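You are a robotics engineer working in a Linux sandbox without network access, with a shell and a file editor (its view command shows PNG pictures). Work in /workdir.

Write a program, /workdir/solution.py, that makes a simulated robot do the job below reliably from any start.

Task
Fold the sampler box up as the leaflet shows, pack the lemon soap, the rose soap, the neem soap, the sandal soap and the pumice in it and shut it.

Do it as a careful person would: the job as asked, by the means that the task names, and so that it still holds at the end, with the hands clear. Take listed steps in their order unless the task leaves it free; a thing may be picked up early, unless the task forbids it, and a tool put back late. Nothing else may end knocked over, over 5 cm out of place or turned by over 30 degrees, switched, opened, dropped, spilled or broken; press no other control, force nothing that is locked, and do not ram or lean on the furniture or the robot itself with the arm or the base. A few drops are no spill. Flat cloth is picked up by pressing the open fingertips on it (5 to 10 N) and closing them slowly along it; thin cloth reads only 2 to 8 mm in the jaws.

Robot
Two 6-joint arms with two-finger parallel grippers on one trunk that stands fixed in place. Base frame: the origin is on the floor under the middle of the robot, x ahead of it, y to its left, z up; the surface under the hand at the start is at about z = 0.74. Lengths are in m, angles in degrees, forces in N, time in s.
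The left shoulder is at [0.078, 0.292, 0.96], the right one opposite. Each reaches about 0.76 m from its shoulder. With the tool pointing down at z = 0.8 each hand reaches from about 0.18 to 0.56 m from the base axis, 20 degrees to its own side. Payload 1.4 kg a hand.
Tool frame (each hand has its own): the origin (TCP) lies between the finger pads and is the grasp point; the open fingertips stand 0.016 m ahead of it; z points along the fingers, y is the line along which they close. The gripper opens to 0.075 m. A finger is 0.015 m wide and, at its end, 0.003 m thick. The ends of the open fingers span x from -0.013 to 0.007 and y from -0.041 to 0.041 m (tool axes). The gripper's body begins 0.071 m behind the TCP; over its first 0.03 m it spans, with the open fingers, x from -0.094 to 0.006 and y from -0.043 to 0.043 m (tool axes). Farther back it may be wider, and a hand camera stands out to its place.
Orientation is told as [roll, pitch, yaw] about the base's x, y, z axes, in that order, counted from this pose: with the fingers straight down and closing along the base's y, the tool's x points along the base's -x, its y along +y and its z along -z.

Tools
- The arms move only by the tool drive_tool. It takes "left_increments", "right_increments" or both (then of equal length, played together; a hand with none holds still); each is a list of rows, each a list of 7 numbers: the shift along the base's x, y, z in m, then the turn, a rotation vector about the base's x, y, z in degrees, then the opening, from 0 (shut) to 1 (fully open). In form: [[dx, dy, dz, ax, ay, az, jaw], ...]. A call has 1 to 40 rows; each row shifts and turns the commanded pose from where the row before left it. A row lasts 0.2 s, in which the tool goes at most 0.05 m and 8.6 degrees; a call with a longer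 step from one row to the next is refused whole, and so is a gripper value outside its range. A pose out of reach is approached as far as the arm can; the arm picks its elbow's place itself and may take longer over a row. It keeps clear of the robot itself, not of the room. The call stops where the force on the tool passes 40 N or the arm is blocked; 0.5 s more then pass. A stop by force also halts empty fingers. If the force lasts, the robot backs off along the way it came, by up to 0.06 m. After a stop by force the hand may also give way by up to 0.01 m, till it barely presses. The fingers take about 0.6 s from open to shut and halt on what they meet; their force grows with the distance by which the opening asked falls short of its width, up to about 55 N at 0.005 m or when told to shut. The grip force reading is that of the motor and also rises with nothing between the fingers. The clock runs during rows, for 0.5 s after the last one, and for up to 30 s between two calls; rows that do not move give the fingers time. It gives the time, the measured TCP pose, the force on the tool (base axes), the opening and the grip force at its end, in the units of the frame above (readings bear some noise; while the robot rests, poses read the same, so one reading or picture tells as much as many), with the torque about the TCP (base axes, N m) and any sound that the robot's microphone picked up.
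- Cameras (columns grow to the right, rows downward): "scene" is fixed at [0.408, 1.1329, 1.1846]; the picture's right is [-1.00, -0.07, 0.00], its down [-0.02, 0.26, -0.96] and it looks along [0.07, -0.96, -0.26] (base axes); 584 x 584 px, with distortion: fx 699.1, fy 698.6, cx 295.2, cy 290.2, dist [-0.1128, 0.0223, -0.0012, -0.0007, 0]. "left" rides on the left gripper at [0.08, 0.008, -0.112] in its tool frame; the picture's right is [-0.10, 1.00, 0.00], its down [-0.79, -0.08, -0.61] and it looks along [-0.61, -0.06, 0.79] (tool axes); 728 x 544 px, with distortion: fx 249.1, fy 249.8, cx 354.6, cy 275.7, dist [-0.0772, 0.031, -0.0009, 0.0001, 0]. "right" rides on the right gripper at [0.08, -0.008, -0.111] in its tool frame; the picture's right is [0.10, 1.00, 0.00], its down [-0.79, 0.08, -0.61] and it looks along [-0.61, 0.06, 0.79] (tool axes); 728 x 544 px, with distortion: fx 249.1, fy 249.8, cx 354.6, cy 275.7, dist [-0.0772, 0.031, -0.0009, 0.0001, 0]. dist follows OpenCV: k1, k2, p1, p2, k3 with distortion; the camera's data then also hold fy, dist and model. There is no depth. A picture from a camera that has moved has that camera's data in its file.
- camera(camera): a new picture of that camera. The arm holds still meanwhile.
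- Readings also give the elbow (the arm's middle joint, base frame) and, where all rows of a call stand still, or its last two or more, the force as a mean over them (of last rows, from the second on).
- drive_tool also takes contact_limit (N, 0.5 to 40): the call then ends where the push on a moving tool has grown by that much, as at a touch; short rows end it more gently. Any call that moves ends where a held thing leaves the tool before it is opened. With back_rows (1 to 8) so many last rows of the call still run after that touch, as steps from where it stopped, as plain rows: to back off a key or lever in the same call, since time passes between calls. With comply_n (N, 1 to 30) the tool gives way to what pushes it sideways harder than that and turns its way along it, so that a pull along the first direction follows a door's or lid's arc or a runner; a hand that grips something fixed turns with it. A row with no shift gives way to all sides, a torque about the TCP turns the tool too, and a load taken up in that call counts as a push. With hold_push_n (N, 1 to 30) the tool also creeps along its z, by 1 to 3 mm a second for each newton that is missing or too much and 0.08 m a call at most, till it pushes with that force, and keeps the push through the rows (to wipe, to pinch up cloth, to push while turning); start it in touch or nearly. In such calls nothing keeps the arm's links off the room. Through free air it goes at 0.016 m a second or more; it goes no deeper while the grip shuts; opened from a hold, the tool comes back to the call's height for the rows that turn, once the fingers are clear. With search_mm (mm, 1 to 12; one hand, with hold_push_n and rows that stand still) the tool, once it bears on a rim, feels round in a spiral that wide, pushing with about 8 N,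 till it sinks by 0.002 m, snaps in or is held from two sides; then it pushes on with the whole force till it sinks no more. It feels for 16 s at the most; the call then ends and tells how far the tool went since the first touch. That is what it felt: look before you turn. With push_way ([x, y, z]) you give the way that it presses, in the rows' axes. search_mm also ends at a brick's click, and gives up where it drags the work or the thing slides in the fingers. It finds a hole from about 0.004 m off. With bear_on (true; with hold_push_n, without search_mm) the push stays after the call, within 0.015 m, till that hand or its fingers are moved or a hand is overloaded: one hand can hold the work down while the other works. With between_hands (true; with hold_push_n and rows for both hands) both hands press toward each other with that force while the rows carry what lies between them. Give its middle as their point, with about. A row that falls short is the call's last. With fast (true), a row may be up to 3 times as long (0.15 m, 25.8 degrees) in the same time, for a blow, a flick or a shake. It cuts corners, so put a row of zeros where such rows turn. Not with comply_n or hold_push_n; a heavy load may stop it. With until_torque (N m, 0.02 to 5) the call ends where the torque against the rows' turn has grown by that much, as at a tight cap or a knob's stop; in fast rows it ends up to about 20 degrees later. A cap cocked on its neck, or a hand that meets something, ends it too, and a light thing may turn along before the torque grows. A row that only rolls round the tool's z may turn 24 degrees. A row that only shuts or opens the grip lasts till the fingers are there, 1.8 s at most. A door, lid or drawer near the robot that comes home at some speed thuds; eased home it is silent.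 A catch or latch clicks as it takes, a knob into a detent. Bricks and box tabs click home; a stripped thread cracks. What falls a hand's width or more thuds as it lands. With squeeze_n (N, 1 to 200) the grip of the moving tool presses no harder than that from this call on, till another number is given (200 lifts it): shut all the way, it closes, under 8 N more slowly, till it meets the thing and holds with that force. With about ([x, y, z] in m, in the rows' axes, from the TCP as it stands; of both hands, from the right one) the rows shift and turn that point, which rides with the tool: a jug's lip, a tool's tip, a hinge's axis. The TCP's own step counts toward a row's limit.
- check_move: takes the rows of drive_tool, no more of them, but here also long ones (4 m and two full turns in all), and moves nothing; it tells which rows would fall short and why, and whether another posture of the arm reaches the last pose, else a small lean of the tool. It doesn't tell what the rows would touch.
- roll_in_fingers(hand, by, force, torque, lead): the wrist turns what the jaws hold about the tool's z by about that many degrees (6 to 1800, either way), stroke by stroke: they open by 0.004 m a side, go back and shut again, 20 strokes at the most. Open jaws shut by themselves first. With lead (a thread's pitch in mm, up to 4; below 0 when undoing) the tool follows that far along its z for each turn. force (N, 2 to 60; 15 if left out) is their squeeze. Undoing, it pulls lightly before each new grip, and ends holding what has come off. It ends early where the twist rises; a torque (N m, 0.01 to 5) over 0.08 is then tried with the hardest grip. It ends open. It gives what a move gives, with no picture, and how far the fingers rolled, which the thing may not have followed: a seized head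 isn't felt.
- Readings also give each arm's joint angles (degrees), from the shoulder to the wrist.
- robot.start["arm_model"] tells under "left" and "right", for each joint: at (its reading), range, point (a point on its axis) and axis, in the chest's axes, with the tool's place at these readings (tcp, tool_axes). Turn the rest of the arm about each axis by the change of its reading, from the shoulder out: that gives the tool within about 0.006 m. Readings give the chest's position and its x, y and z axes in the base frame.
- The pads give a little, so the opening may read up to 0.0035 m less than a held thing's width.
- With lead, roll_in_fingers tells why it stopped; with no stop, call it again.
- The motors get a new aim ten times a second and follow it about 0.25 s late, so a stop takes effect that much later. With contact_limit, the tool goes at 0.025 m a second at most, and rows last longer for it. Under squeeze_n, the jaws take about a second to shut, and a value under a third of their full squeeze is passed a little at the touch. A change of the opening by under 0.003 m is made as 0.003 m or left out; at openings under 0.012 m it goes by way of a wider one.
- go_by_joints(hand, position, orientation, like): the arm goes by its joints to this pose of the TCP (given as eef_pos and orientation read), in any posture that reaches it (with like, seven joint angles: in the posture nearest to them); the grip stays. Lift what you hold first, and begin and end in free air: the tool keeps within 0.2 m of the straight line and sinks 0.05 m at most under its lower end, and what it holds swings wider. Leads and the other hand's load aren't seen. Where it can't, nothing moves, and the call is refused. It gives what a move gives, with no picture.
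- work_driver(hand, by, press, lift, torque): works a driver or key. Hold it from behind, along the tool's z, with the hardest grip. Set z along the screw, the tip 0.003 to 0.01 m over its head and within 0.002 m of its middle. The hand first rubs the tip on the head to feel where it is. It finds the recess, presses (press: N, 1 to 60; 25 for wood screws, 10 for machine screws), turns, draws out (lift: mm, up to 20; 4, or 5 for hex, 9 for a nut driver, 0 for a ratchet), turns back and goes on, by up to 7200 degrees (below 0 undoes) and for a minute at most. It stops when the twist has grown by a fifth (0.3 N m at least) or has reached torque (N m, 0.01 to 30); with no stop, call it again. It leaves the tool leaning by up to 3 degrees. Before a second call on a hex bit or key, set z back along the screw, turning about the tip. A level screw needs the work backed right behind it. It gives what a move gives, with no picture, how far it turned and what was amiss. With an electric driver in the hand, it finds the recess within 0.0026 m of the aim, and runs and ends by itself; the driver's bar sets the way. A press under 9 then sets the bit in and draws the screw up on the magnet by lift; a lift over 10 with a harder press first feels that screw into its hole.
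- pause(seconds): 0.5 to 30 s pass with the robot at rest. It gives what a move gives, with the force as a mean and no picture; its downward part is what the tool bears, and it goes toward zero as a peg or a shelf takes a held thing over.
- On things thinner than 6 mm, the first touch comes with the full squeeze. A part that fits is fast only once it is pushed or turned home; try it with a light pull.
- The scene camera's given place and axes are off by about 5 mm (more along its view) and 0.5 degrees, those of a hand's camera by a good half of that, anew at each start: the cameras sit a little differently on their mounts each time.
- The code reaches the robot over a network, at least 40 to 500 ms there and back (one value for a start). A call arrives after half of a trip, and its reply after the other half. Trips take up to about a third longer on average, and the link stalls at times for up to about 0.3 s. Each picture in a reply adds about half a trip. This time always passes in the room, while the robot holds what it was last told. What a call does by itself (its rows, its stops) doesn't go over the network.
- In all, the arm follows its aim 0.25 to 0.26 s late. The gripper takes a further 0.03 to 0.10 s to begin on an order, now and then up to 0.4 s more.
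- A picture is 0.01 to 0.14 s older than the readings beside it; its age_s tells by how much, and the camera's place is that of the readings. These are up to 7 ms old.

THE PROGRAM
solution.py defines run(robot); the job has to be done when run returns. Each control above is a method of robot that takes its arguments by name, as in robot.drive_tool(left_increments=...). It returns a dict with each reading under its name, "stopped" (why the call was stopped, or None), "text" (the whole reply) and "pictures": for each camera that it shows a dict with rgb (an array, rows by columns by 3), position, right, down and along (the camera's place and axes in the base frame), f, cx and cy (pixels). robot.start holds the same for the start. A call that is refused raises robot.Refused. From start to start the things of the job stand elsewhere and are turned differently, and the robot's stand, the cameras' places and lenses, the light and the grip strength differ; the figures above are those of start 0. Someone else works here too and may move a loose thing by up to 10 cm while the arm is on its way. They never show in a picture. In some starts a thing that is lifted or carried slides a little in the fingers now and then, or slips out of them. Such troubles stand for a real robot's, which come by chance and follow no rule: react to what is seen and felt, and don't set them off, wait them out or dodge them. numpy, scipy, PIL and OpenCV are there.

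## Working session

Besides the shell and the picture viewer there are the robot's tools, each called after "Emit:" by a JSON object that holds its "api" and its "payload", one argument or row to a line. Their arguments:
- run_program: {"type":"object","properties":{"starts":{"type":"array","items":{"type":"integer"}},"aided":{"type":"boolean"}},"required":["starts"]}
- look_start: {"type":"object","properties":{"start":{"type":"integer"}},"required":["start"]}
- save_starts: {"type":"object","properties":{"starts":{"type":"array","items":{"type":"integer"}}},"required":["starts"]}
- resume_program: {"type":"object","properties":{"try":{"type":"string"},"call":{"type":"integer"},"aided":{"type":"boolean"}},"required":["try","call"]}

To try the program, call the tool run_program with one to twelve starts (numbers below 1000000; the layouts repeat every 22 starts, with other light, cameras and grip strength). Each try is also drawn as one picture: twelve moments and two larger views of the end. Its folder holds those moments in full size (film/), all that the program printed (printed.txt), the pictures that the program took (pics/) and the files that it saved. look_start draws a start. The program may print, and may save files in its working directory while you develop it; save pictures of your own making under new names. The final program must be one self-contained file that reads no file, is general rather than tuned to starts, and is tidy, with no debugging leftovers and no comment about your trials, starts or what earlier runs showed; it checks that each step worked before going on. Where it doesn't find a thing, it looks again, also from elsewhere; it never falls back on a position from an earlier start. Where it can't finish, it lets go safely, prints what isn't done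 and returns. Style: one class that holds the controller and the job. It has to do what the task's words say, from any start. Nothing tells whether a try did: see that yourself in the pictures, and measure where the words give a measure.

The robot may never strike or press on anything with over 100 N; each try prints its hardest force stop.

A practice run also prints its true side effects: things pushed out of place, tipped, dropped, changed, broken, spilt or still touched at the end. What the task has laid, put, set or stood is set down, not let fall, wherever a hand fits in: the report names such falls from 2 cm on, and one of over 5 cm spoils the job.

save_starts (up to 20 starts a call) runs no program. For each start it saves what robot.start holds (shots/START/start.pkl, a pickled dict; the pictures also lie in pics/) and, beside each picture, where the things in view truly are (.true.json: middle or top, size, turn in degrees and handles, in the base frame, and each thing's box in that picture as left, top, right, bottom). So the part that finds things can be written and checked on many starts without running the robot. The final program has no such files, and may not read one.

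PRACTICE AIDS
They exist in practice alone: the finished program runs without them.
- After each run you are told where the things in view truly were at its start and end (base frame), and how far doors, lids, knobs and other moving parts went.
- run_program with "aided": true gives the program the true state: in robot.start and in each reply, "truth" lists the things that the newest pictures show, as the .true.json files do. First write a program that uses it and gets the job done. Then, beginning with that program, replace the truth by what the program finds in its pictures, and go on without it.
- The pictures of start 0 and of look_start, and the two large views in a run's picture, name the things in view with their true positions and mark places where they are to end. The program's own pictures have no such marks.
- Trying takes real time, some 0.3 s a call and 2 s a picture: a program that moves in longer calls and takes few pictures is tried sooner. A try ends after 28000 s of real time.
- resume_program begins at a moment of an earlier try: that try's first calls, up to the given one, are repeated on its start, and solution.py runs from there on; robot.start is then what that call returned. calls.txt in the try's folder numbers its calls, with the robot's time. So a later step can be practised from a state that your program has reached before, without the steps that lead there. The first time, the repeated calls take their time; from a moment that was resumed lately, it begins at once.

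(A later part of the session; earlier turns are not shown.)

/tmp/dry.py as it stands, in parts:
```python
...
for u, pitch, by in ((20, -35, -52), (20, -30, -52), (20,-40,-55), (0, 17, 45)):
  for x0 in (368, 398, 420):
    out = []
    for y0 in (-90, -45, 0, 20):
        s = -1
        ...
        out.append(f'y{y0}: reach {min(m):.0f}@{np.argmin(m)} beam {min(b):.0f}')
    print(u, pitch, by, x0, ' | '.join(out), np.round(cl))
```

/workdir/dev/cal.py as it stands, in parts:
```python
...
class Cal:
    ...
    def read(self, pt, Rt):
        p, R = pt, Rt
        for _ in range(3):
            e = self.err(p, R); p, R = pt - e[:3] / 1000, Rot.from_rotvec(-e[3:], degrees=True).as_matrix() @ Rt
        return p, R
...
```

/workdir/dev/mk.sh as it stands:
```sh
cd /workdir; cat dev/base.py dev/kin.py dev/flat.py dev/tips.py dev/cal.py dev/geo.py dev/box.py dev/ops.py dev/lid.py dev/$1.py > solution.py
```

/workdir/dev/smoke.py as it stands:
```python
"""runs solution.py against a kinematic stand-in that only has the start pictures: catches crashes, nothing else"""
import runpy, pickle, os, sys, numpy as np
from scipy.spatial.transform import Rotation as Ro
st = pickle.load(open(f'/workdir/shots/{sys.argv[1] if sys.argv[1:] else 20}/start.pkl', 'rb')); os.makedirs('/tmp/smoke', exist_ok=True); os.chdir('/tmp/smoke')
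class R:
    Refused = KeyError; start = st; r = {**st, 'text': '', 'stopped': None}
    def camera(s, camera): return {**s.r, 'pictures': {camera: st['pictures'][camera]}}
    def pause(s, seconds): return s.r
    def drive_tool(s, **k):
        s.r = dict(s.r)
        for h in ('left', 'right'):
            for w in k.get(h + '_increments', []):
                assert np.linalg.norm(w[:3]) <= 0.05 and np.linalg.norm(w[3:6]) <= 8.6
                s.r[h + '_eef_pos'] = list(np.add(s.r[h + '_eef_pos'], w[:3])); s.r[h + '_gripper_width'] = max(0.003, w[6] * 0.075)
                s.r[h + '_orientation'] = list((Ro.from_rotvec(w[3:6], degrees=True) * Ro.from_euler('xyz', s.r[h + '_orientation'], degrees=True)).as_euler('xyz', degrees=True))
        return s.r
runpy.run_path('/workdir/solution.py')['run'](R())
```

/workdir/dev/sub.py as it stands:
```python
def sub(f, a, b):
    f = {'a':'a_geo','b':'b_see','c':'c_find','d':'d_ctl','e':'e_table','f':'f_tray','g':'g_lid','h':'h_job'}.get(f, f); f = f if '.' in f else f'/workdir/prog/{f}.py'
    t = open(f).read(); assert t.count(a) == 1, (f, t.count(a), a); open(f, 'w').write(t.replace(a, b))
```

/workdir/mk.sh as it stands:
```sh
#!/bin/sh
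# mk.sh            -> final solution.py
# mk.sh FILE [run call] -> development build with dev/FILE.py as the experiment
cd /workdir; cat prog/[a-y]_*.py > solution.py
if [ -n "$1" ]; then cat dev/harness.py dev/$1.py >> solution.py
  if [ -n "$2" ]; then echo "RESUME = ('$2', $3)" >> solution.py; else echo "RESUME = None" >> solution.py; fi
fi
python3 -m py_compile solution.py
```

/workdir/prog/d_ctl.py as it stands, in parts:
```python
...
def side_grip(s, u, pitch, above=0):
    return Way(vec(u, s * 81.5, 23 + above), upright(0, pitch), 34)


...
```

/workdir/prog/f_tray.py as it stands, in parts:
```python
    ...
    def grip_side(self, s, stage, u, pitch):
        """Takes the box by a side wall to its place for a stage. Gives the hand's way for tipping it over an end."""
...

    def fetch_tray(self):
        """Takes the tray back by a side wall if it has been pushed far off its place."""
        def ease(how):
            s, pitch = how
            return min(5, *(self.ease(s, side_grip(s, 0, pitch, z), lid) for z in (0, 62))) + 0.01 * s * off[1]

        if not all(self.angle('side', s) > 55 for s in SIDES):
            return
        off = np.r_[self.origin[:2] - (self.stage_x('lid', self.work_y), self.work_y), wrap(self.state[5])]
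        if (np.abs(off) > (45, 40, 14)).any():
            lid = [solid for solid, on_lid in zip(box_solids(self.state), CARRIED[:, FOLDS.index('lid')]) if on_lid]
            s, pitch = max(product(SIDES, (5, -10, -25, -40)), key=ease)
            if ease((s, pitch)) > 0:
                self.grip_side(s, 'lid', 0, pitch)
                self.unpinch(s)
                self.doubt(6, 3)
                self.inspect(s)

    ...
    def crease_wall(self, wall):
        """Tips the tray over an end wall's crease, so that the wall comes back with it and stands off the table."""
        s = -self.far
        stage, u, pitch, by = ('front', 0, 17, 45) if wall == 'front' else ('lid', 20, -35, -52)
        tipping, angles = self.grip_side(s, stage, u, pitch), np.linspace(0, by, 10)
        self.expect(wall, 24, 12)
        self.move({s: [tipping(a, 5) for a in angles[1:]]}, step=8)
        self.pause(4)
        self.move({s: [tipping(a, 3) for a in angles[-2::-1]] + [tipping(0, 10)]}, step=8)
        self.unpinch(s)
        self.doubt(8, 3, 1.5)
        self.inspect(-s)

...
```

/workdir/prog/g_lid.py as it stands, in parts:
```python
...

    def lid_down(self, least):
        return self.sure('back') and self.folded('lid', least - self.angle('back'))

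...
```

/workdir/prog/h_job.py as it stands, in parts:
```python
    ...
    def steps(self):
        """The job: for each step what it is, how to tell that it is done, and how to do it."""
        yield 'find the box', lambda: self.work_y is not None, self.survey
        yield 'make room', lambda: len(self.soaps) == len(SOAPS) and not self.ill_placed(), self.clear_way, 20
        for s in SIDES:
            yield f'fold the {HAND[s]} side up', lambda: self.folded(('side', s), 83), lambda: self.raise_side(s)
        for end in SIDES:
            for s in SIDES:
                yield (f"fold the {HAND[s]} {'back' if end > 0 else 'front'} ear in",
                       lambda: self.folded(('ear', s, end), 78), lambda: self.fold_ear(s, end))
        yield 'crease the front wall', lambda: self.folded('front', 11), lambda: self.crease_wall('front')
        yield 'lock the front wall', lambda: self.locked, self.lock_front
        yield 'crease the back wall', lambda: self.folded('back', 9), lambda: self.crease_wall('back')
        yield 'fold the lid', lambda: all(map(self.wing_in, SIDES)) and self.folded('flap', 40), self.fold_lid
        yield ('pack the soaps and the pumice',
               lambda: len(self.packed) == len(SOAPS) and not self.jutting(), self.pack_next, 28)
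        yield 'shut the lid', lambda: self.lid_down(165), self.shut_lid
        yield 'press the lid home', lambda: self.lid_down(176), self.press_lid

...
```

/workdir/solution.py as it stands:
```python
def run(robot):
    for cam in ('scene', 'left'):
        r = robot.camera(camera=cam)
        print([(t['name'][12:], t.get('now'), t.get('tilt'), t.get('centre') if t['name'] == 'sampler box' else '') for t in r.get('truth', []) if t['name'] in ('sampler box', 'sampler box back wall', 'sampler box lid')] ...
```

```bash
cd /workdir && sed -i 's/for u, pitch, by in .*/for u, pitch, by in ((20, -36, -45), (20, -40, -45), (20,-44,-45), (10, -40, -45), (20,-48,-45)):/; s/for x0 in (368, 398, 420)/for x0 in (368, 378, 384, 398, 412)/; s/for y0 in (-90, -45, 0, 20)/for y0 in (-90, -45, 0)/; s/, np.round(cl))/, np.round(min(cl)), np.round(cl[1:4]))/' /tmp/dry.py && python3 /tmp/dry.py; grep -a -h MAP runs/1[012]*_start*/log.txt | awk '{print $5, $9, $10,$11,$12}' | sort -n | uniq | tr '\n' ';'
```

```text
20 -36 -45 368 y-90: reach 25@6 beam 32 | y-45: reach 22@6 beam 32 | y0: reach 18@6 beam 32 15.0 [40. 36. 36.]
20 -36 -45 378 y-90: reach 23@6 beam 41 | y-45: reach 20@6 beam 41 | y0: reach 15@6 beam 41 15.0 [40. 36. 36.]
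20 -36 -45 384 y-90: reach 22@6 beam 47 | y-45: reach 19@6 beam 47 | y0: reach 14@6 beam 47 15.0 [40. 36. 36.]
20 -36 -45 398 y-90: reach 18@6 beam 60 | y-45: reach 15@6 beam 60 | y0: reach 8@6 beam 60 15.0 [40. 36. 36.]
20 -36 -45 412 y-90: reach 15@6 beam 60 | y-45: reach 10@6 beam 60 | y0: reach -8@6 beam 60 15.0 [40. 36. 36.]
20 -40 -45 368 y-90: reach 26@1 beam 22 | y-45: reach 28@6 beam 22 | y0: reach 25@6 beam 22 15.0 [36. 31. 31.]
20 -40 -45 378 y-90: reach 27@1 beam 32 | y-45: reach 27@6 beam 32 | y0: reach 22@6 beam 32 15.0 [36. 31. 31.]
20 -40 -45 384 y-90: reach 28@6 beam 38 | y-45: reach 25@6 beam 38 | y0: reach 21@6 beam 38 15.0 [36. 31. 31.]
20 -40 -45 398 y-90: reach 25@6 beam 52 | y-45: reach 22@6 beam 52 | y0: reach 17@6 beam 52 15.0 [36. 31. 31.]
20 -40 -45 412 y-90: reach 22@6 beam 60 | y-45: reach 19@6 beam 60 | y0: reach 13@6 beam 60 15.0 [36. 31. 31.]
20 -44 -45 368 y-90: reach 21@1 beam 16 | y-45: reach 28@1 beam 16 | y0: reach 31@6 beam 16 15.0 [31. 25. 25.]
20 -44 -45 378 y-90: reach 23@1 beam 26 | y-45: reach 30@1 beam 26 | y0: reach 29@6 beam 26 15.0 [31. 25. 25.]
20 -44 -45 384 y-90: reach 24@1 beam 32 | y-45: reach 31@1 beam 32 | y0: reach 28@6 beam 32 15.0 [31. 25. 25.]
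20 -44 -45 398 y-90: reach 27@1 beam 46 | y-45: reach 29@6 beam 46 | y0: reach 25@6 beam 46 15.0 [31. 25. 25.]
20 -44 -45 412 y-90: reach 29@1 beam 60 | y-45: reach 26@6 beam 60 | y0: reach 21@6 beam 60 15.0 [31. 25. 25.]
10 -40 -45 368 y-90: reach 24@1 beam 12 | y-45: reach 28@6 beam 12 | y0: reach 25@6 beam 12 15.0 [30. 25. 25.]
10 -40 -45 378 y-90: reach 26@1 beam 22 | y-45: reach 27@6 beam 22 | y0: reach 23@6 beam 22 15.0 [30. 25. 25.]
10 -40 -45 384 y-90: reach 27@1 beam 28 | y-45: reach 26@6 beam 28 | y0: reach 21@6 beam 28 15.0 [30. 25. 25.]
10 -40 -45 398 y-90: reach 26@6 beam 42 | y-45: reach 23@6 beam 42 | y0: reach 18@6 beam 42 15.0 [30. 25. 25.]
10 -40 -45 412 y-90: reach 23@6 beam 56 | y-45: reach 19@6 beam 56 | y0: reach 14@6 beam 56 15.0 [30. 25. 25.]
20 -48 -45 368 y-90: reach 17@1 beam 12 | y-45: reach 24@1 beam 12 | y0: reach 33@1 beam 12 15.0 [25. 20. 20.]
20 -48 -45 378 y-90: reach 19@1 beam 22 | y-45: reach 26@1 beam 22 | y0: reach 35@1 beam 22 15.0 [25. 20. 20.]
20 -48 -45 384 y-90: reach 20@1 beam 28 | y-45: reach 27@1 beam 28 | y0: reach 34@6 beam 28 15.0 [25. 20. 20.]
20 -48 -45 398 y-90: reach 22@1 beam 42 | y-45: reach 29@1 beam 42 | y0: reach 32@6 beam 42 15.0 [25. 20. 20.]
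20 -48 -45 412 y-90: reach 25@1 beam 56 | y-45: reach 32@1 beam 56 | y0: reach 29@6 beam 56 15.0 [25. 20. 20.]
156 -65.0 [358, 384, 372];157 -65.0 [358, 384, 368];158 -35.0 [358, 384, 372];159 -65.0 [358, 384, 368];160 -85.0 [358, 384, 368];169 -75.0 [358, 398, 378];170 -75.0 [358, 398, 378];199 -55.0 [358, 398, 378];202 -55.0 [358, 398, 378];204 45.0 [358, 398, 378];207 25.0 [358, 398, 378];211 -65.0 [358, 398, 378];212 35.0 [358, 398, 378];216 -65.0 [358, 398, 378];251 -85.0 [np.float64(358.21532683720164), 398, 378];251 -85.0 [np.float64(358.2480436808311), 398, 378];254 -95.0 [np.float64(360.7054553951527), 398, 378];257 -55.0 [np.float64(364.0996161072401), 398, 378];257 45.0 [np.float64(363.92201905366426), 398, 378];257 5.0 [np.float64(363.9153007857411), 398, 378];258 -55.0 [np.float64(365.3274634340721), 398, 378];258 35.0 [np.float64(364.84381061549675), 398, 378];259 -5.0 [np.float64(365.7206369943807), 398, 378];259 -55.0 [np.float64(366.1795962730923), 398, 378];260 55.0 [np.float64(366.9296312577777), 398, 378];261 -45.0 [np.float64(367.8523413725552), 398, 378];262 -45.0 [np.float64(368.72172203425873), 398, 378];262 -45.0 [np.float64(368.8945489837255), 398, 378];264 -95.0 [np.float64(370.6516752929043), 398, 378];264 45.0 [np.float64(371.39457215927183), 398, 378];265 -95.0 [np.float64(371.63616301040645), 398, 378];310 -35.0 [385, np.float64(411.7030741951689), np.float64(409.7030741951689)];312 -35.0 [385, np.float64(414.34099963211395), np.float64(412.34099963211395)];316 -35.0 [385, np.float64(418.34312622498203), np.float64(416.34312622498203)];
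```

```bash
cd /workdir && cat > /tmp/e.py <<'EOF'
exec(open('/workdir/dev/sub.py').read())
sub('f', '''        s = -self.far
        stage, u, pitch, by = ('front', 0, 17, 45) if wall == 'front' else ('lid', 20, -35, -52)
        tipping, angles = self.grip_side(s, stage, u, pitch), np.linspace(0, by, 10)
''', '''        s, (u, pitch, by) = -self.far, (0, 17, 45) if wall == 'front' else (20, -40, -45)
        if self.ease(s, side_grip(s, u, pitch), []) < 0:
            self.fetch_tray(slack=0)
        tipping, angles = self.grip_side(s, 'front', u, pitch), np.linspace(0, by, 10)
''')
sub('f', '''    def fetch_tray(self):
''', '''    def fetch_tray(self, slack=(45, 40, 14)):
''')
sub('f', '''(np.abs(off) > (45, 40, 14)).any()''', '''(np.abs(off) > slack).any()''')
EOF
python3 /tmp/e.py && grep -n "^def clearance" -A14 prog/a_geo.py && sh mk.sh x12 122_start174 227 && python3 dev/smoke.py | tail -3
```

```text
86:def clearance(solids, others, enough):
87-    """Least distance between two lists of convex solids, or 'enough' where it is more."""
88-    if not solids or not others:
89-        return enough
90-    (lo, hi), (lo2, hi2) = [[np.array([f(p, 0) for p in ps]) for f in (np.min, np.max)] for ps in (solids, others)]
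91-    apart = np.linalg.norm(np.maximum(0, np.maximum(lo[:, None] - hi2, lo2 - hi[:, None])), axis=2)
92-    for k in np.argsort(apart, axis=None):
93-        i, j = divmod(k, len(others))
94-        if apart[i, j] >= enough or enough < 0.5:
95-            break
96-        enough = min(enough, gap(solids[i], others[j]))
97-    return enough
98-
99-
100-# ---------------------------------------------------------------- the arms
Trouble while trying to make room: the fingers missed the pumice
Trouble while trying to make room: the fingers missed the pumice
Not done: make room; fold the left side up; fold the right side up; fold the left back ear in; fold the right back ear in; fold the left front ear in; fold the right front ear in; crease the front wall; lock the front wall; crease the back wall; fold the lid; pack the soaps and the pumice; shut the lid; press the lid home
```

Emit:
{"api": "resume_program", "payload": {
  "try": "122_start174",
  "call": 227,
  "aided": true
}}

```text
start 174: the program ran to its end; ended at 711 s after 103 calls; force stops 0; side effects: none; picture: runs/125_start174/film.png
truly, at the start (base frame, m): sampler box middle [0.349, -0.086, 0.741], turned -91.0 degrees; lemon soap middle [0.315, 0.197, 0.749], turned 10.0 degrees; sampler box inside top [0.35, -0.086, 0.743], turned -91.0 degrees; rose soap middle [0.394, -0.285, 0.749], turned 177.0 degrees; neem soap middle [0.589, 0.128, 0.749], turned 51.0 degrees; sandal soap middle [0.283, -0.295, 0.749], turned -59.0 degrees; pumice middle [0.36, 0.101, 0.749], turned -167.0 degrees; sampler box right side middle [0.347, -0.192, 0.741], turned to -0.0 degrees (shut 90.0, open 0.0); sampler box left side middle [0.35, 0.021, 0.741], turned to -0.0 degrees (shut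 90.0, open 0.0); sampler box right back ear middle [0.436, -0.193, 0.741], turned to 0.0 degrees (shut 90.0, open 0.0); sampler box left front ear middle [0.26, 0.022, 0.741], turned to -0.0 degrees (shut 90.0, open 0.0); sampler box right front ear middle [0.257, -0.19, 0.741], turned to -0.0 degrees (shut 90.0, open 0.0); sampler box back wall middle [0.438, -0.087, 0.741], turned to -0.0 degrees (shut 90.0, open 0.0); sampler box front wall middle [0.259, -0.084, 0.741], turned to -0.0 degrees (shut 90.0, open 0.0); sampler box left back ear middle [0.439, 0.019, 0.741], turned to 0.0 degrees (shut 90.0, open 0.0); sampler box wall top middle [0.232, -0.084, 0.741], turned to -0.0 degrees (shut 90.0, open 0.0)
truly, at the end (base frame, m): sampler box middle [0.366, -0.062, 0.741], turned -90.0 degrees; lemon soap middle [0.315, 0.197, 0.749], turned 10.0 degrees; sampler box inside top [0.368, -0.062, 0.743], turned -90.0 degrees; rose soap middle [0.394, -0.285, 0.749], turned 177.0 degrees; sandal soap middle [0.283, -0.295, 0.749], turned -59.0 degrees; pumice middle [0.368, 0.126, 0.749], turned 180.0 degrees; sampler box wall top middle [0.304, -0.062, 0.791], turned to 87.4 degrees (shut 90.0, open 0.0); sampler box right side middle [0.366, -0.143, 0.766], turned to 90.5 degrees (shut 90.0, open 0.0); sampler box inner wall middle [0.308, -0.062, 0.767], turned to 91.8 degrees (shut 90.0, open 0.0); sampler box front wall middle [0.301, -0.062, 0.766], turned to 89.4 degrees (shut 90.0, open 0.0); sampler box right back ear middle [0.428, -0.116, 0.766], turned to 88.5 degrees (shut 90.0, open 0.0); sampler box right lid wing middle [0.487, -0.135, 0.836], turned to 100.8 degrees (shut 90.0, open 0.0); sampler box back wall middle [0.449, -0.062, 0.758],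 turned to 42.2 degrees (shut 90.0, open 0.0); sampler box left back ear middle [0.428, -0.008, 0.766], turned to 88.8 degrees (shut 90.0, open 0.0); sampler box lid middle [0.5, -0.062, 0.824], turned to 13.9 degrees (shut 90.0, open 0.0); sampler box left side middle [0.366, 0.019, 0.766], turned to 90.9 degrees (shut 90.0, open 0.0)
truly, parts that move: sampler box right side turns from 90 (shut) to 0 (open) degrees: -0 at the start, -0 to 156.4 on the way, 90.5 at the end; sampler box left side turns from 90 (shut) to 0 (open) degrees: -0 at the start, -0 to 155.2 on the way, 90.9 at the end; sampler box right back ear turns from 90 (shut) to 0 (open) degrees: 0 at the start, -59.6 to 153 on the way, 88.5 at the end; sampler box left front ear turns from 90 (shut) to 0 (open) degrees: -0 at the start, -60.5 to 152.2 on the way, 89.6 at the end; sampler box right front ear turns from 90 (shut) to 0 (open) degrees: -0 at the start, -64.5 to 159.5 on the way, 89.6 at the end; sampler box back wall turns from 90 (shut) to 0 (open) degrees: -0 at the start, -1.2 to 90.5 on the way, 42.2 at the end; sampler box front wall turns from 90 (shut) to 0 (open) degrees: -0 at the start, -0 to 90 on the way, 89.4 at the end; sampler box left back ear turns from 90 (shut) to 0 (open) degrees: 0 at the start, -57.6 to 153.6 on the way, 88.8 at the end
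```

```bash
cd /workdir && head -42 runs/125_start174/log.txt | cut -c1-170; tail -3 runs/125_start174/log.txt | cut -c1-170; grep -ac TROUBLE runs/125_start174/log.txt
```

```text
#227 t490 ===== crease the back wall [388,-57,-1 e-5,-3,+0.5] B2
#228 t493 park:6<grip_side:7 l@-118,288,130 w75.0 F1,1,1 [388,-57,-1] 
#229 t494 approach:2<grip_side:8 r@-102,-290,134 w34.7 F1,-0,-0 [388,-57,-1] 
#230 t499 approach:2<grip_side:8 r@19,-79,83 w34.7 F-0,-0,-0 [388,-57,-1] B2 
#231 t499 approach:4<grip_side:8 LOOK right ok 174/192 s15 0.1s [388,-57,-1 e-6,-3,+0.3] B2
#232 t500 grip_side:9<crease_wall:5 r@19,-79,21 w34.7 F-0,-0,1 [388,-57,-1] B2 
#233 t502 pinch:1<grip_side:10 r@18,-80,21 w2.0 g52 F0,1,1 [388,-56,-1] B2 
#234 t502 grip_side:14<crease_wall:5 r@18,-78,21 w2.0 g52 F-1,1,1 [389,-58,0] B2 
#235 t505 crease_wall:7 r@48,-82,43 w2.0 g52 F-4,-1,0 [414,-63,0 t21] B24 
#236 t510 crease_wall:8 [414,-63,0 t21] B24 
#237 t513 crease_wall:9 r@25,-79,25 w2.0 g52 F4,-1,10 [396,-61,0 t1] B8 
#238 t514 unpinch:3<crease_wall:10 r@-12,-73,64 w32.1 F0,-0,-1 [396,-61,0] B7 
#239 t519 park:6<inspect:3 r@-107,-290,133 w74.8 F-0,0,-0 [396,-61,0] 
#240 t522 inspect:4<crease_wall:12 l@0,29,112 w75.0 F-2,0,-1 [396,-61,0] 
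#241 t522 inspect:5<crease_wall:12 LOOK left ok 271/280 s13 1.1s [396,-61,0 e-6,-3,+0.3] B7~
#241 t522 ===== crease the back wall [396,-61,0 e-6,-3,+0.3] B7~
#242 t526 park:6<grip_side:7 l@-121,289,130 w75.0 F1,0,0 [396,-61,0] 
#243 t527 approach:2<grip_side:8 r@-115,-290,134 w34.3 F1,-1,0 [396,-61,0] 
#244 t532 approach:2<grip_side:8 r@18,-79,83 w34.3 F-1,0,1 [396,-61,0] B7 
#245 t532 approach:4<grip_side:8 LOOK right ok 213/219 s6 0.1s [396,-61,0 e-5,-3,+0.3] B7
#246 t533 grip_side:9<crease_wall:5 r@18,-78,23 w34.3 F1,1,2 [396,-61,0] B7 
#247 t534 pinch:1<grip_side:10 r@18,-78,22 w2.0 g52 F-1,0,1 [396,-57,0] B7 
#248 t535 grip_side:14<crease_wall:5 r@21,-77,23 w2.0 g53 F1,1,3 [394,-59,-1 t1] B7 
#249 t538 crease_wall:7 r@48,-78,49 w2.0 g52 F-3,-1,6 [411,-59,-1 t44] B44 
#250 t543 crease_wall:8 [411,-59,-1 t44] B44 
#251 t546 crease_wall:9 r@18,-78,21 w2.0 g52 F-1,-1,11 [391,-59,0 t1] B19 
#252 t547 unpinch:3<crease_wall:10 r@-17,-73,61 w32.1 F1,0,-0 [391,-59,0] B18 
#253 t552 park:6<inspect:3 r@-108,-288,135 w75.0 F0,0,0 [391,-59,0] 
#254 t555 inspect:4<crease_wall:12 l@3,28,112 w75.0 F-2,1,0 [391,-59,0] 
#255 t555 inspect:5<crease_wall:12 LOOK left ok 241/265 s5 1.2s [391,-59,0 e-5,-4,-0.1] B18~ L0~
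#255 t555 ===== fold the lid [391,-59,0 e-5,-4,-0.1] B18~ L0~
#256 t559 park:6<grip_side:7 l@-116,290,131 w75.0 F1,-1,0 [391,-59,0] 
#257 t560 approach:2<grip_side:8 r@-109,-291,135 w34.2 F-0,-0,0 [391,-59,0] 
#258 t565 approach:2<grip_side:8 r@-1,-79,84 w34.2 F-3,-1,1 [391,-59,0] B18 
#259 t565 approach:4<grip_side:8 LOOK right ok 245/246 s7 0.1s [391,-59,0 e-5,-3,+0.0] B18 L0~
#260 t566 grip_side:9<take_lid:4 r@-2,-79,22 w34.2 F-2,-1,-0 [391,-59,0] B18 
#261 t568 pinch:1<grip_side:10 r@-3,-80,21 w2.0 g52 F1,0,-1 [392,-59,-1] B18 
#262 t569 grip_side:14<take_lid:4 r@-1,-82,21 w2.0 g52 F4,1,2 [376,-63,-1 t1] B18 
#263 t571 take_lid:5<fold_lid:6 r@-38,-80,59 w2.0 g52 F0,0,0 [350,-61,0 t44] B18 
#264 t572 approach:2<take_lid:14 l@-97,292,130 w60.0 F1,-0,0 [350,-61,0 t44] B18 
#265 t575 approach:2<take_lid:14 l@74,141,181 w60.0 F2,-1,0 [350,-61,0 t44] B18 
#266 t575 approach:4<take_lid:14 LOOK left ok 253/281 s2 0.1s [350,-61,0 t44 e-5,-5,-0.1] B18 L0~
#329 t711 inspect:4<fold_lid:13 r@-5,-30,110 w75.0 F-1,-0,-0 [366,-62,0] B42 wr101 
#330 t711 inspect:5<fold_lid:13 LOOK right ok 257/282 s2 0.1s [366,-62,0 e-5,-3,+0.4] B42 L14~ P57~ wl100~ wr101
#330 t711 END [366,-62,0 e-5,-3,+0.4] B42 L14~ P57~ wl100~ wr101
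0
```

```bash
cd /workdir && sed -n 43,54p runs/125_start174/log.txt | cut -c1-150; for f in runs/1[012][0-9]_start*/log.txt; do a=$(grep -a -E 'take_lid:(28|29|31|32)<' $f | tail -2 | grep -a -o -E ' B[0-9]+ L[0-9]+' | tr '\n' '|'); b=$(grep -a 'inspect:5<fold_lid' $f | tail -1 | grep -a -o -E ' B[0-9]+[^ ]* L[0-9]+'); [ -n "$a" ] && echo "${f:5:12} $a $b"; done
```

```text
#267 t577 take_lid:15<fold_lid:6 l@77,57,180 w60.0 F-2,0,-0 [350,-61,0 t44] 
#268 t578 take_lid:21<fold_lid:6 l@75,57,181 w25.0 F2,-1,1 [350,-61,0 t44] 
#269 t579 pinch:1<take_lid:22 l@73,57,182 w2.0 g52 F2,-1,0 [350,-61,0 t44] 
#270 t581 take_lid:23<fold_lid:6 l@26,58,194 w2.0 g52 F3,-1,-0 [349,-58,1 t45] L6 
#271 t583 unpinch:3<take_lid:24 r@-61,-72,105 w32.1 F1,0,-2 [349,-59,1 t45] B41 L7 
#272 t588 take_lid:25<fold_lid:6 r@-22,-199,147 w45.1 F-1,2,1 [348,-59,0 t46] B40 L7 
#273 t593 take_lid:29<fold_lid:6 l@38,56,96 w2.0 g52 F0,1,2 [371,-64,0 t1] B90 L31 
#274 t597 take_lid:31<fold_lid:6 [371,-64,0 t1] B90 L31 
#275 t599 take_lid:32<fold_lid:6 l@87,57,98 w2.0 g52 F-2,2,3 [374,-63,0] B69 L22 
#276 t601 approach:2<fold_wing:4 r@89,-147,104 w45.1 F-1,1,-0 [374,-63,0] B68 L22 
#277 t601 approach:4<fold_wing:4 LOOK right ok 232/237 s11 0.1s [374,-63,0 e-8,-1,+0.4] B68 L22
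#278 t602 fold_wing:7<repeat:3 r@81,-86,108 w45.1 F2,-1,-1 [374,-63,0] B68 L22 
101_start10/  B83 L38| B59 L31|  B39 L18
101_start12/  B91 L30| B69 L21|  B42 L14
101_start16/  B67 L23| B64 L17|  B44 L13
101_start17/  B90 L30| B69 L21|  B44~ L13
101_start21/  B90 L30| B69 L21|  B43 L14
101_start23/  B85 L36| B61 L29|  B40 L17
101_start27/  B59 L31| B60 L22|  B39 L18
106_start18/  B90 L30| B68 L23|  B44 L14
106_start19/  B90 L30| B69 L21|  B43 L13
106_start20/  B90 L30| B69 L20|  B43 L13
106_start24/  B91 L30| B69 L21|  B44(41) L14
106_start33/  B90 L31| B67 L23|  B43 L14
106_start43/  B90 L31| B68 L22|  B43 L14
106_start44/  B90 L26| B67 L16|  B44 L11
106_start47/  B81 L41| B59 L32|  B39 L20
107_start26/  B91 L30| B69 L20|  B43 L13
107_start30/  B84 L37| B60 L30|  B39 L17
107_start35/  B88 L34| B64 L27|  B41 L16
107_start36/  B81 L42| B59 L32|  B37 L20
116_start154  B88 L33| B65 L25|  B42 L15
116_start155  B90 L30| B66 L23|  B43 L14
116_start161  B83 L40| B58 L33|  B39 L19
117_start69/  B90 L30| B70 L20|  B43 L13
117_start70/  B90 L30| B69 L22|  B43 L13
117_start78/  B90 L29| B71 L19|  B44(40) L12
117_start84/  B90 L31| B67 L24|  B43 L14
117_start87/  B90 L30| B69 L21|  B44 L13
118_start80/  B91 L30| B68 L22|  B42 L14
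122_start174  B90 L31| B67 L23|  B43 L14
125_start174  B90 L31| B69 L22|  B42 L14
```

```bash
cd /workdir && sed -i 's/lid_down(/lid_past(/' prog/g_lid.py prog/h_job.py && sed -i "s/lambda: self.folded('back', 9)/lambda: self.lid_past(11)/" prog/h_job.py && grep -n "lid_past\|lid_down" prog/* && sh mk.sh && cp solution.py dev/final_v5.py && awk 'length>120' solution.py | wc -l && python3 dev/smoke.py | tail -1 | cut -c1-80
```

```text
prog/g_lid.py:12:    def lid_past(self, least):
prog/h_job.py:57:        yield 'crease the back wall', lambda: self.lid_past(11), lambda: self.crease_wall('back')
prog/h_job.py:61:        yield 'shut the lid', lambda: self.lid_past(165), self.shut_lid
prog/h_job.py:62:        yield 'press the lid home', lambda: self.lid_past(176), self.press_lid
0
Not done: make room; fold the left side up; fold the right side up; fold the lef
```

Emit:
{"api": "run_program", "payload": {
  "starts": [178,179,180,181,182,183,184,185,186,187,188,189],
  "aided": false
}}

```text
start 178: the program ran to its end; ended at 995 s after 513 calls; force stops 0; side effects: none; picture: runs/126_start178/film.png
truly, at the start (base frame, m): sampler box middle [0.464, -0.068, 0.741], turned 84.0 degrees; lemon soap middle [0.292, 0.175, 0.749], turned -82.0 degrees; sampler box inside top [0.462, -0.067, 0.743], turned 84.0 degrees; rose soap middle [0.388, -0.307, 0.749], turned 58.0 degrees; neem soap middle [0.218, 0.152, 0.749], turned 132.0 degrees; sandal soap middle [0.287, -0.242, 0.749], turned -108.0 degrees; pumice middle [0.385, 0.175, 0.749], turned 57.0 degrees; sampler box left back ear middle [0.364, -0.163, 0.741], turned to 0.0 degrees (shut 90.0, open 0.0); sampler box right lid wing middle [0.299, 0.047, 0.741], turned to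 0.0 degrees (shut 90.0, open 0.0); sampler box left lid wing middle [0.278, -0.143, 0.741], turned to 0.0 degrees (shut 90.0, open 0.0); sampler box right back ear middle [0.388, 0.048, 0.741], turned to 0.0 degrees (shut 90.0, open 0.0); sampler box left side middle [0.452, -0.173, 0.741], turned to -0.0 degrees (shut 90.0, open 0.0); sampler box back wall middle [0.375, -0.058, 0.741], turned to -0.0 degrees (shut 90.0, open 0.0); sampler box lid middle [0.292, -0.048, 0.741], turned to -0.0 degrees (shut 90.0, open 0.0); sampler box right side middle [0.476, 0.038, 0.741], turned to -0.0 degrees (shut 90.0, open 0.0); sampler box lid flap middle [0.213, -0.04, 0.741], turned to 0.0 degrees (shut 90.0, open 0.0)
truly, at the end (base frame, m): red tray middle [0.302, -0.53, 0.754], turned -90.0 degrees; bristle head middle [0.465, -0.475, 0.758], turned -90.0 degrees; sampler box left side middle [0.359, 0.003, 0.766], turned to 90.6 degrees (shut 90.0, open 0.0); sampler box right side middle [0.358, -0.159, 0.766], turned to 90.2 degrees (shut 90.0, open 0.0); sampler box left lid wing middle [0.364, -0.004, 0.772], turned to 99.7 degrees (shut 90.0, open 0.0); sampler box right lid wing middle [0.362, -0.152, 0.772], turned to 99.9 degrees (shut 90.0, open 0.0); drain grid middle [0.535, -0.395, 0.748], turned -90.0 degrees; sampler box wall top middle [0.297, -0.077, 0.791], turned to 81.6 degrees (shut 90.0, open 0.0); sampler box lid flap middle [0.305, -0.078, 0.769], turned to 86.4 degrees (shut 90.0, open 0.0); sampler box front wall middle [0.294, -0.077, 0.766], turned to 89.5 degrees (shut 90.0, open 0.0); sampler box inner wall middle [0.301, -0.077, 0.767], turned to 97.5 degrees (shut 90.0, open 0.0); drip dish middle [0.475, -0.58, 0.756], turned -90.0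 degrees; sampler box lid middle [0.366, -0.078, 0.79], turned to 93.3 degrees (shut 90.0, open 0.0); soap chamber middle [0.555, -0.49, 0.759], turned -90.0 degrees; sampler box back wall middle [0.424, -0.079, 0.766], turned to 87.5 degrees (shut 90.0, open 0.0)
truly, parts that move: sampler box left back ear turns from 90 (shut) to 0 (open) degrees: 0 at the start, -57.1 to 157 on the way, 89.5 at the end; sampler box right lid wing turns from 90 (shut) to 0 (open) degrees: 0 at the start, -0.1 to 172 on the way, 99.9 at the end; sampler box left lid wing turns from 90 (shut) to 0 (open) degrees: 0 at the start, -0.2 to 172 on the way, 99.7 at the end; sampler box right back ear turns from 90 (shut) to 0 (open) degrees: 0 at the start, -59.2 to 153.9 on the way, 89.4 at the end; sampler box left side turns from 90 (shut) to 0 (open) degrees: -0 at the start, -0 to 155.4 on the way, 90.6 at the end; sampler box back wall turns from 90 (shut) to 0 (open) degrees: -0 at the start, -1 to 90.5 on the way, 87.5 at the end; sampler box lid turns from 90 (shut) to 0 (open) degrees: -0 at the start, -0.1 to 93.3 on the way, 93.3 at the end; sampler box right side turns from 90 (shut) to 0 (open) degrees: -0 at the start, -0 to 156 on the way, 90.2 at the end

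start 179: the program ran to its end; ended at 947 s after 443 calls; force stops 0; side effects: none; picture: runs/126_start179/film.png
truly, at the start (base frame, m): sampler box middle [0.401, -0.044, 0.741], turned -90.0 degrees; lemon soap middle [0.463, 0.152, 0.749], turned -16.0 degrees; sampler box inside top [0.403, -0.044, 0.743], turned -90.0 degrees; rose soap middle [0.42, -0.282, 0.749], turned 156.0 degrees; neem soap middle [0.366, 0.163, 0.749], turned -94.0 degrees; sandal soap middle [0.687, -0.238, 0.749], turned 126.0 degrees; pumice middle [0.628, 0.173, 0.749], turned -98.0 degrees; sampler box right front ear middle [0.311, -0.151, 0.741], turned to -0.0 degrees (shut 90.0, open 0.0); sampler box front wall middle [0.312, -0.045, 0.741], turned to -0.0 degrees (shut 90.0, open 0.0); sampler box wall top middle [0.284, -0.045, 0.741], turned to -0.0 degrees (shut 90.0, open 0.0); sampler box inner wall middle [0.257, -0.045, 0.741], turned to -0.0 degrees (shut 90.0, open 0.0); sampler box right side middle [0.402, -0.15, 0.741], turned to -0.0 degrees (shut 90.0, open 0.0); sampler box left side middle [0.401, 0.062, 0.741], turned to -0.0 degrees (shut 90.0, open 0.0); sampler box left front ear middle [0.31, 0.061, 0.741], turned to -0.0 degrees (shut 90.0, open 0.0); sampler box left back ear middle [0.489, 0.062, 0.741], turned to 0.0 degrees (shut 90.0, open 0.0); sampler box right back ear middle [0.49, -0.15, 0.741], turned to 0.0 degrees (shut 90.0, open 0.0)
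truly, at the end (base frame, m): sampler box middle [0.349, -0.035, 0.741], turned -87.0 degrees; sampler box left side middle [0.344, 0.047, 0.766], turned to 89.9 degrees (shut 90.0, open 0.0); sampler box left lid wing middle [0.348, 0.039, 0.774], turned to 100.0 degrees (shut 90.0, open 0.0); sampler box right side middle [0.354, -0.116, 0.766], turned to 90.7 degrees (shut 90.0, open 0.0); sampler box left front ear middle [0.284, 0.014, 0.766], turned to 89.6 degrees (shut 90.0, open 0.0); sampler box right lid wing middle [0.357, -0.108, 0.774], turned to 99.9 degrees (shut 90.0, open 0.0); red tray middle [0.402, -0.53, 0.754], turned -90.0 degrees; sampler box left back ear middle [0.407, 0.023, 0.766], turned to 89.4 degrees (shut 90.0, open 0.0); sampler box wall top middle [0.287, -0.038, 0.791], turned to 83.6 degrees (shut 90.0, open 0.0); sampler box lid middle [0.356, -0.034, 0.792], turned to 91.3 degrees (shut 90.0, open 0.0); sampler box lid flap middle [0.296, -0.038, 0.773], turned to 88.2 degrees (shut 90.0, open 0.0); sampler box inner wall middle [0.291, -0.038, 0.767], turned to 95.5 degrees (shut 90.0, open 0.0); sampler box front wall middle [0.284, -0.038, 0.766], turned to 89.4 degrees (shut 90.0, open 0.0); sampler box back wall middle [0.414, -0.031, 0.766], turned to 87.4 degrees (shut 90.0, open 0.0); bristle head middle [0.565, -0.475, 0.758], turned -90.0 degrees; drain grid middle [0.635, -0.395, 0.748], turned -90.0 degrees
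truly, parts that move: sampler box right front ear turns from 90 (shut) to 0 (open) degrees: -0 at the start, -61.5 to 152 on the way, 89.6 at the end; sampler box front wall turns from 90 (shut) to 0 (open) degrees: -0 at the start, -0.1 to 90.5 on the way, 89.4 at the end; sampler box wall top turns from 90 (shut) to 0 (open) degrees: -0 at the start, -0 to 97.7 on the way, 83.6 at the end; sampler box inner wall turns from 90 (shut) to 0 (open) degrees: -0 at the start, -0 to 110.2 on the way, 95.5 at the end; sampler box right side turns from 90 (shut) to 0 (open) degrees: -0 at the start, -0 to 155.5 on the way, 90.7 at the end; sampler box left side turns from 90 (shut) to 0 (open) degrees: -0 at the start, -0 to 154.5 on the way, 89.9 at the end; sampler box left front ear turns from 90 (shut) to 0 (open) degrees: -0 at the start, -57.9 to 150.5 on the way, 89.6 at the end; sampler box left back ear turns from 90 (shut) to 0 (open) degrees: 0 at the start, -57.8 to 153.1 on the way, 89.4 at the end

start 180: the program ran to its end; ended at 809 s after 430 calls; force stops 0; side effects: none; picture: runs/126_start180/film.png
truly, at the start (base frame, m): sampler box middle [0.455, 0.081, 0.741], turned -98.0 degrees; lemon soap middle [0.325, 0.27, 0.749], turned 145.0 degrees; sampler box inside top [0.456, 0.081, 0.743], turned -98.0 degrees; rose soap middle [0.357, -0.201, 0.749], turned 89.0 degrees; neem soap middle [0.517, 0.284, 0.749], turned 54.0 degrees; sandal soap middle [0.569, -0.116, 0.749], turned -131.0 degrees; pumice middle [0.61, 0.264, 0.749], turned -76.0 degrees; sampler box right front ear middle [0.35, -0.011, 0.741], turned to -0.0 degrees (shut 90.0, open 0.0); sampler box left front ear middle [0.38, 0.199, 0.741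], turned to -0.0 degrees (shut 90.0, open 0.0); sampler box inner wall middle [0.311, 0.101, 0.741], turned to -0.0 degrees (shut 90.0, open 0.0); sampler box wall top middle [0.339, 0.097, 0.741], turned to -0.0 degrees (shut 90.0, open 0.0); sampler box front wall middle [0.366, 0.094, 0.741], turned to -0.0 degrees (shut 90.0, open 0.0); sampler box right side middle [0.44, -0.024, 0.741], turned to -0.0 degrees (shut 90.0, open 0.0); sampler box left side middle [0.469, 0.186, 0.741], turned to -0.0 degrees (shut 90.0, open 0.0); sampler box left back ear middle [0.557, 0.174, 0.741], turned to 0.0 degrees (shut 90.0, open 0.0); sampler box right back ear middle [0.528, -0.036, 0.741], turned to 0.0 degrees (shut 90.0, open 0.0)
truly, at the end (base frame, m): sampler box middle [0.353, 0.043, 0.741], turned -93.0 degrees; rose soap middle [0.377, -0.001, 0.752], turned -2.0 degrees; neem soap middle [0.382, 0.041, 0.752], turned -2.0 degrees; sandal soap middle [0.326, 0.011, 0.752], turned 88.0 degrees; pumice middle [0.331, 0.078, 0.752], turned -93.0 degrees; red tray middle [0.402, -0.38, 0.754], turned -90.0 degrees; sampler box left side middle [0.357, 0.124, 0.766], turned to 90.4 degrees (shut 90.0, open 0.0); sampler box left lid wing middle [0.361, 0.117, 0.773], turned to 99.4 degrees (shut 90.0, open 0.0); sampler box right side middle [0.349, -0.039, 0.766], turned to 90.0 degrees (shut 90.0, open 0.0); sampler box right lid wing middle [0.354, -0.031, 0.773], turned to 99.8 degrees (shut 90.0, open 0.0); sampler box left back ear middle [0.417, 0.094, 0.766], turned to 89.4 degrees (shut 90.0, open 0.0); sampler box wall top middle [0.292, 0.046, 0.791], turned to 80.1 degrees (shut 90.0, open 0.0); sampler box lid flap middle [0.3, 0.045, 0.771],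 turned to 87.3 degrees (shut 90.0, open 0.0); sampler box inner wall middle [0.296, 0.046, 0.767], turned to 98.9 degrees (shut 90.0, open 0.0); sampler box front wall middle [0.289, 0.046, 0.766], turned to 89.5 degrees (shut 90.0, open 0.0); sampler box lid middle [0.36, 0.042, 0.791], turned to 92.3 degrees (shut 90.0, open 0.0)
truly, parts that move: sampler box right front ear turns from 90 (shut) to 0 (open) degrees: -0 at the start, -61.4 to 153.5 on the way, 89.6 at the end; sampler box left front ear turns from 90 (shut) to 0 (open) degrees: -0 at the start, -38.9 to 151.9 on the way, 89.6 at the end; sampler box inner wall turns from 90 (shut) to 0 (open) degrees: -0 at the start, -0 to 100.7 on the way, 98.9 at the end; sampler box wall top turns from 90 (shut) to 0 (open) degrees: -0 at the start, -0 to 98.1 on the way, 80.1 at the end; sampler box front wall turns from 90 (shut) to 0 (open) degrees: -0 at the start, -0.1 to 90.5 on the way, 89.5 at the end; sampler box right side turns from 90 (shut) to 0 (open) degrees: -0 at the start, -0 to 155.5 on the way, 90 at the end; sampler box left side turns from 90 (shut) to 0 (open) degrees: -0 at the start, -0 to 149.3 on the way, 90.4 at the end; sampler box left back ear turns from 90 (shut) to 0 (open) degrees: 0 at the start, -38.8 to 155.1 on the way, 89.4 at the end

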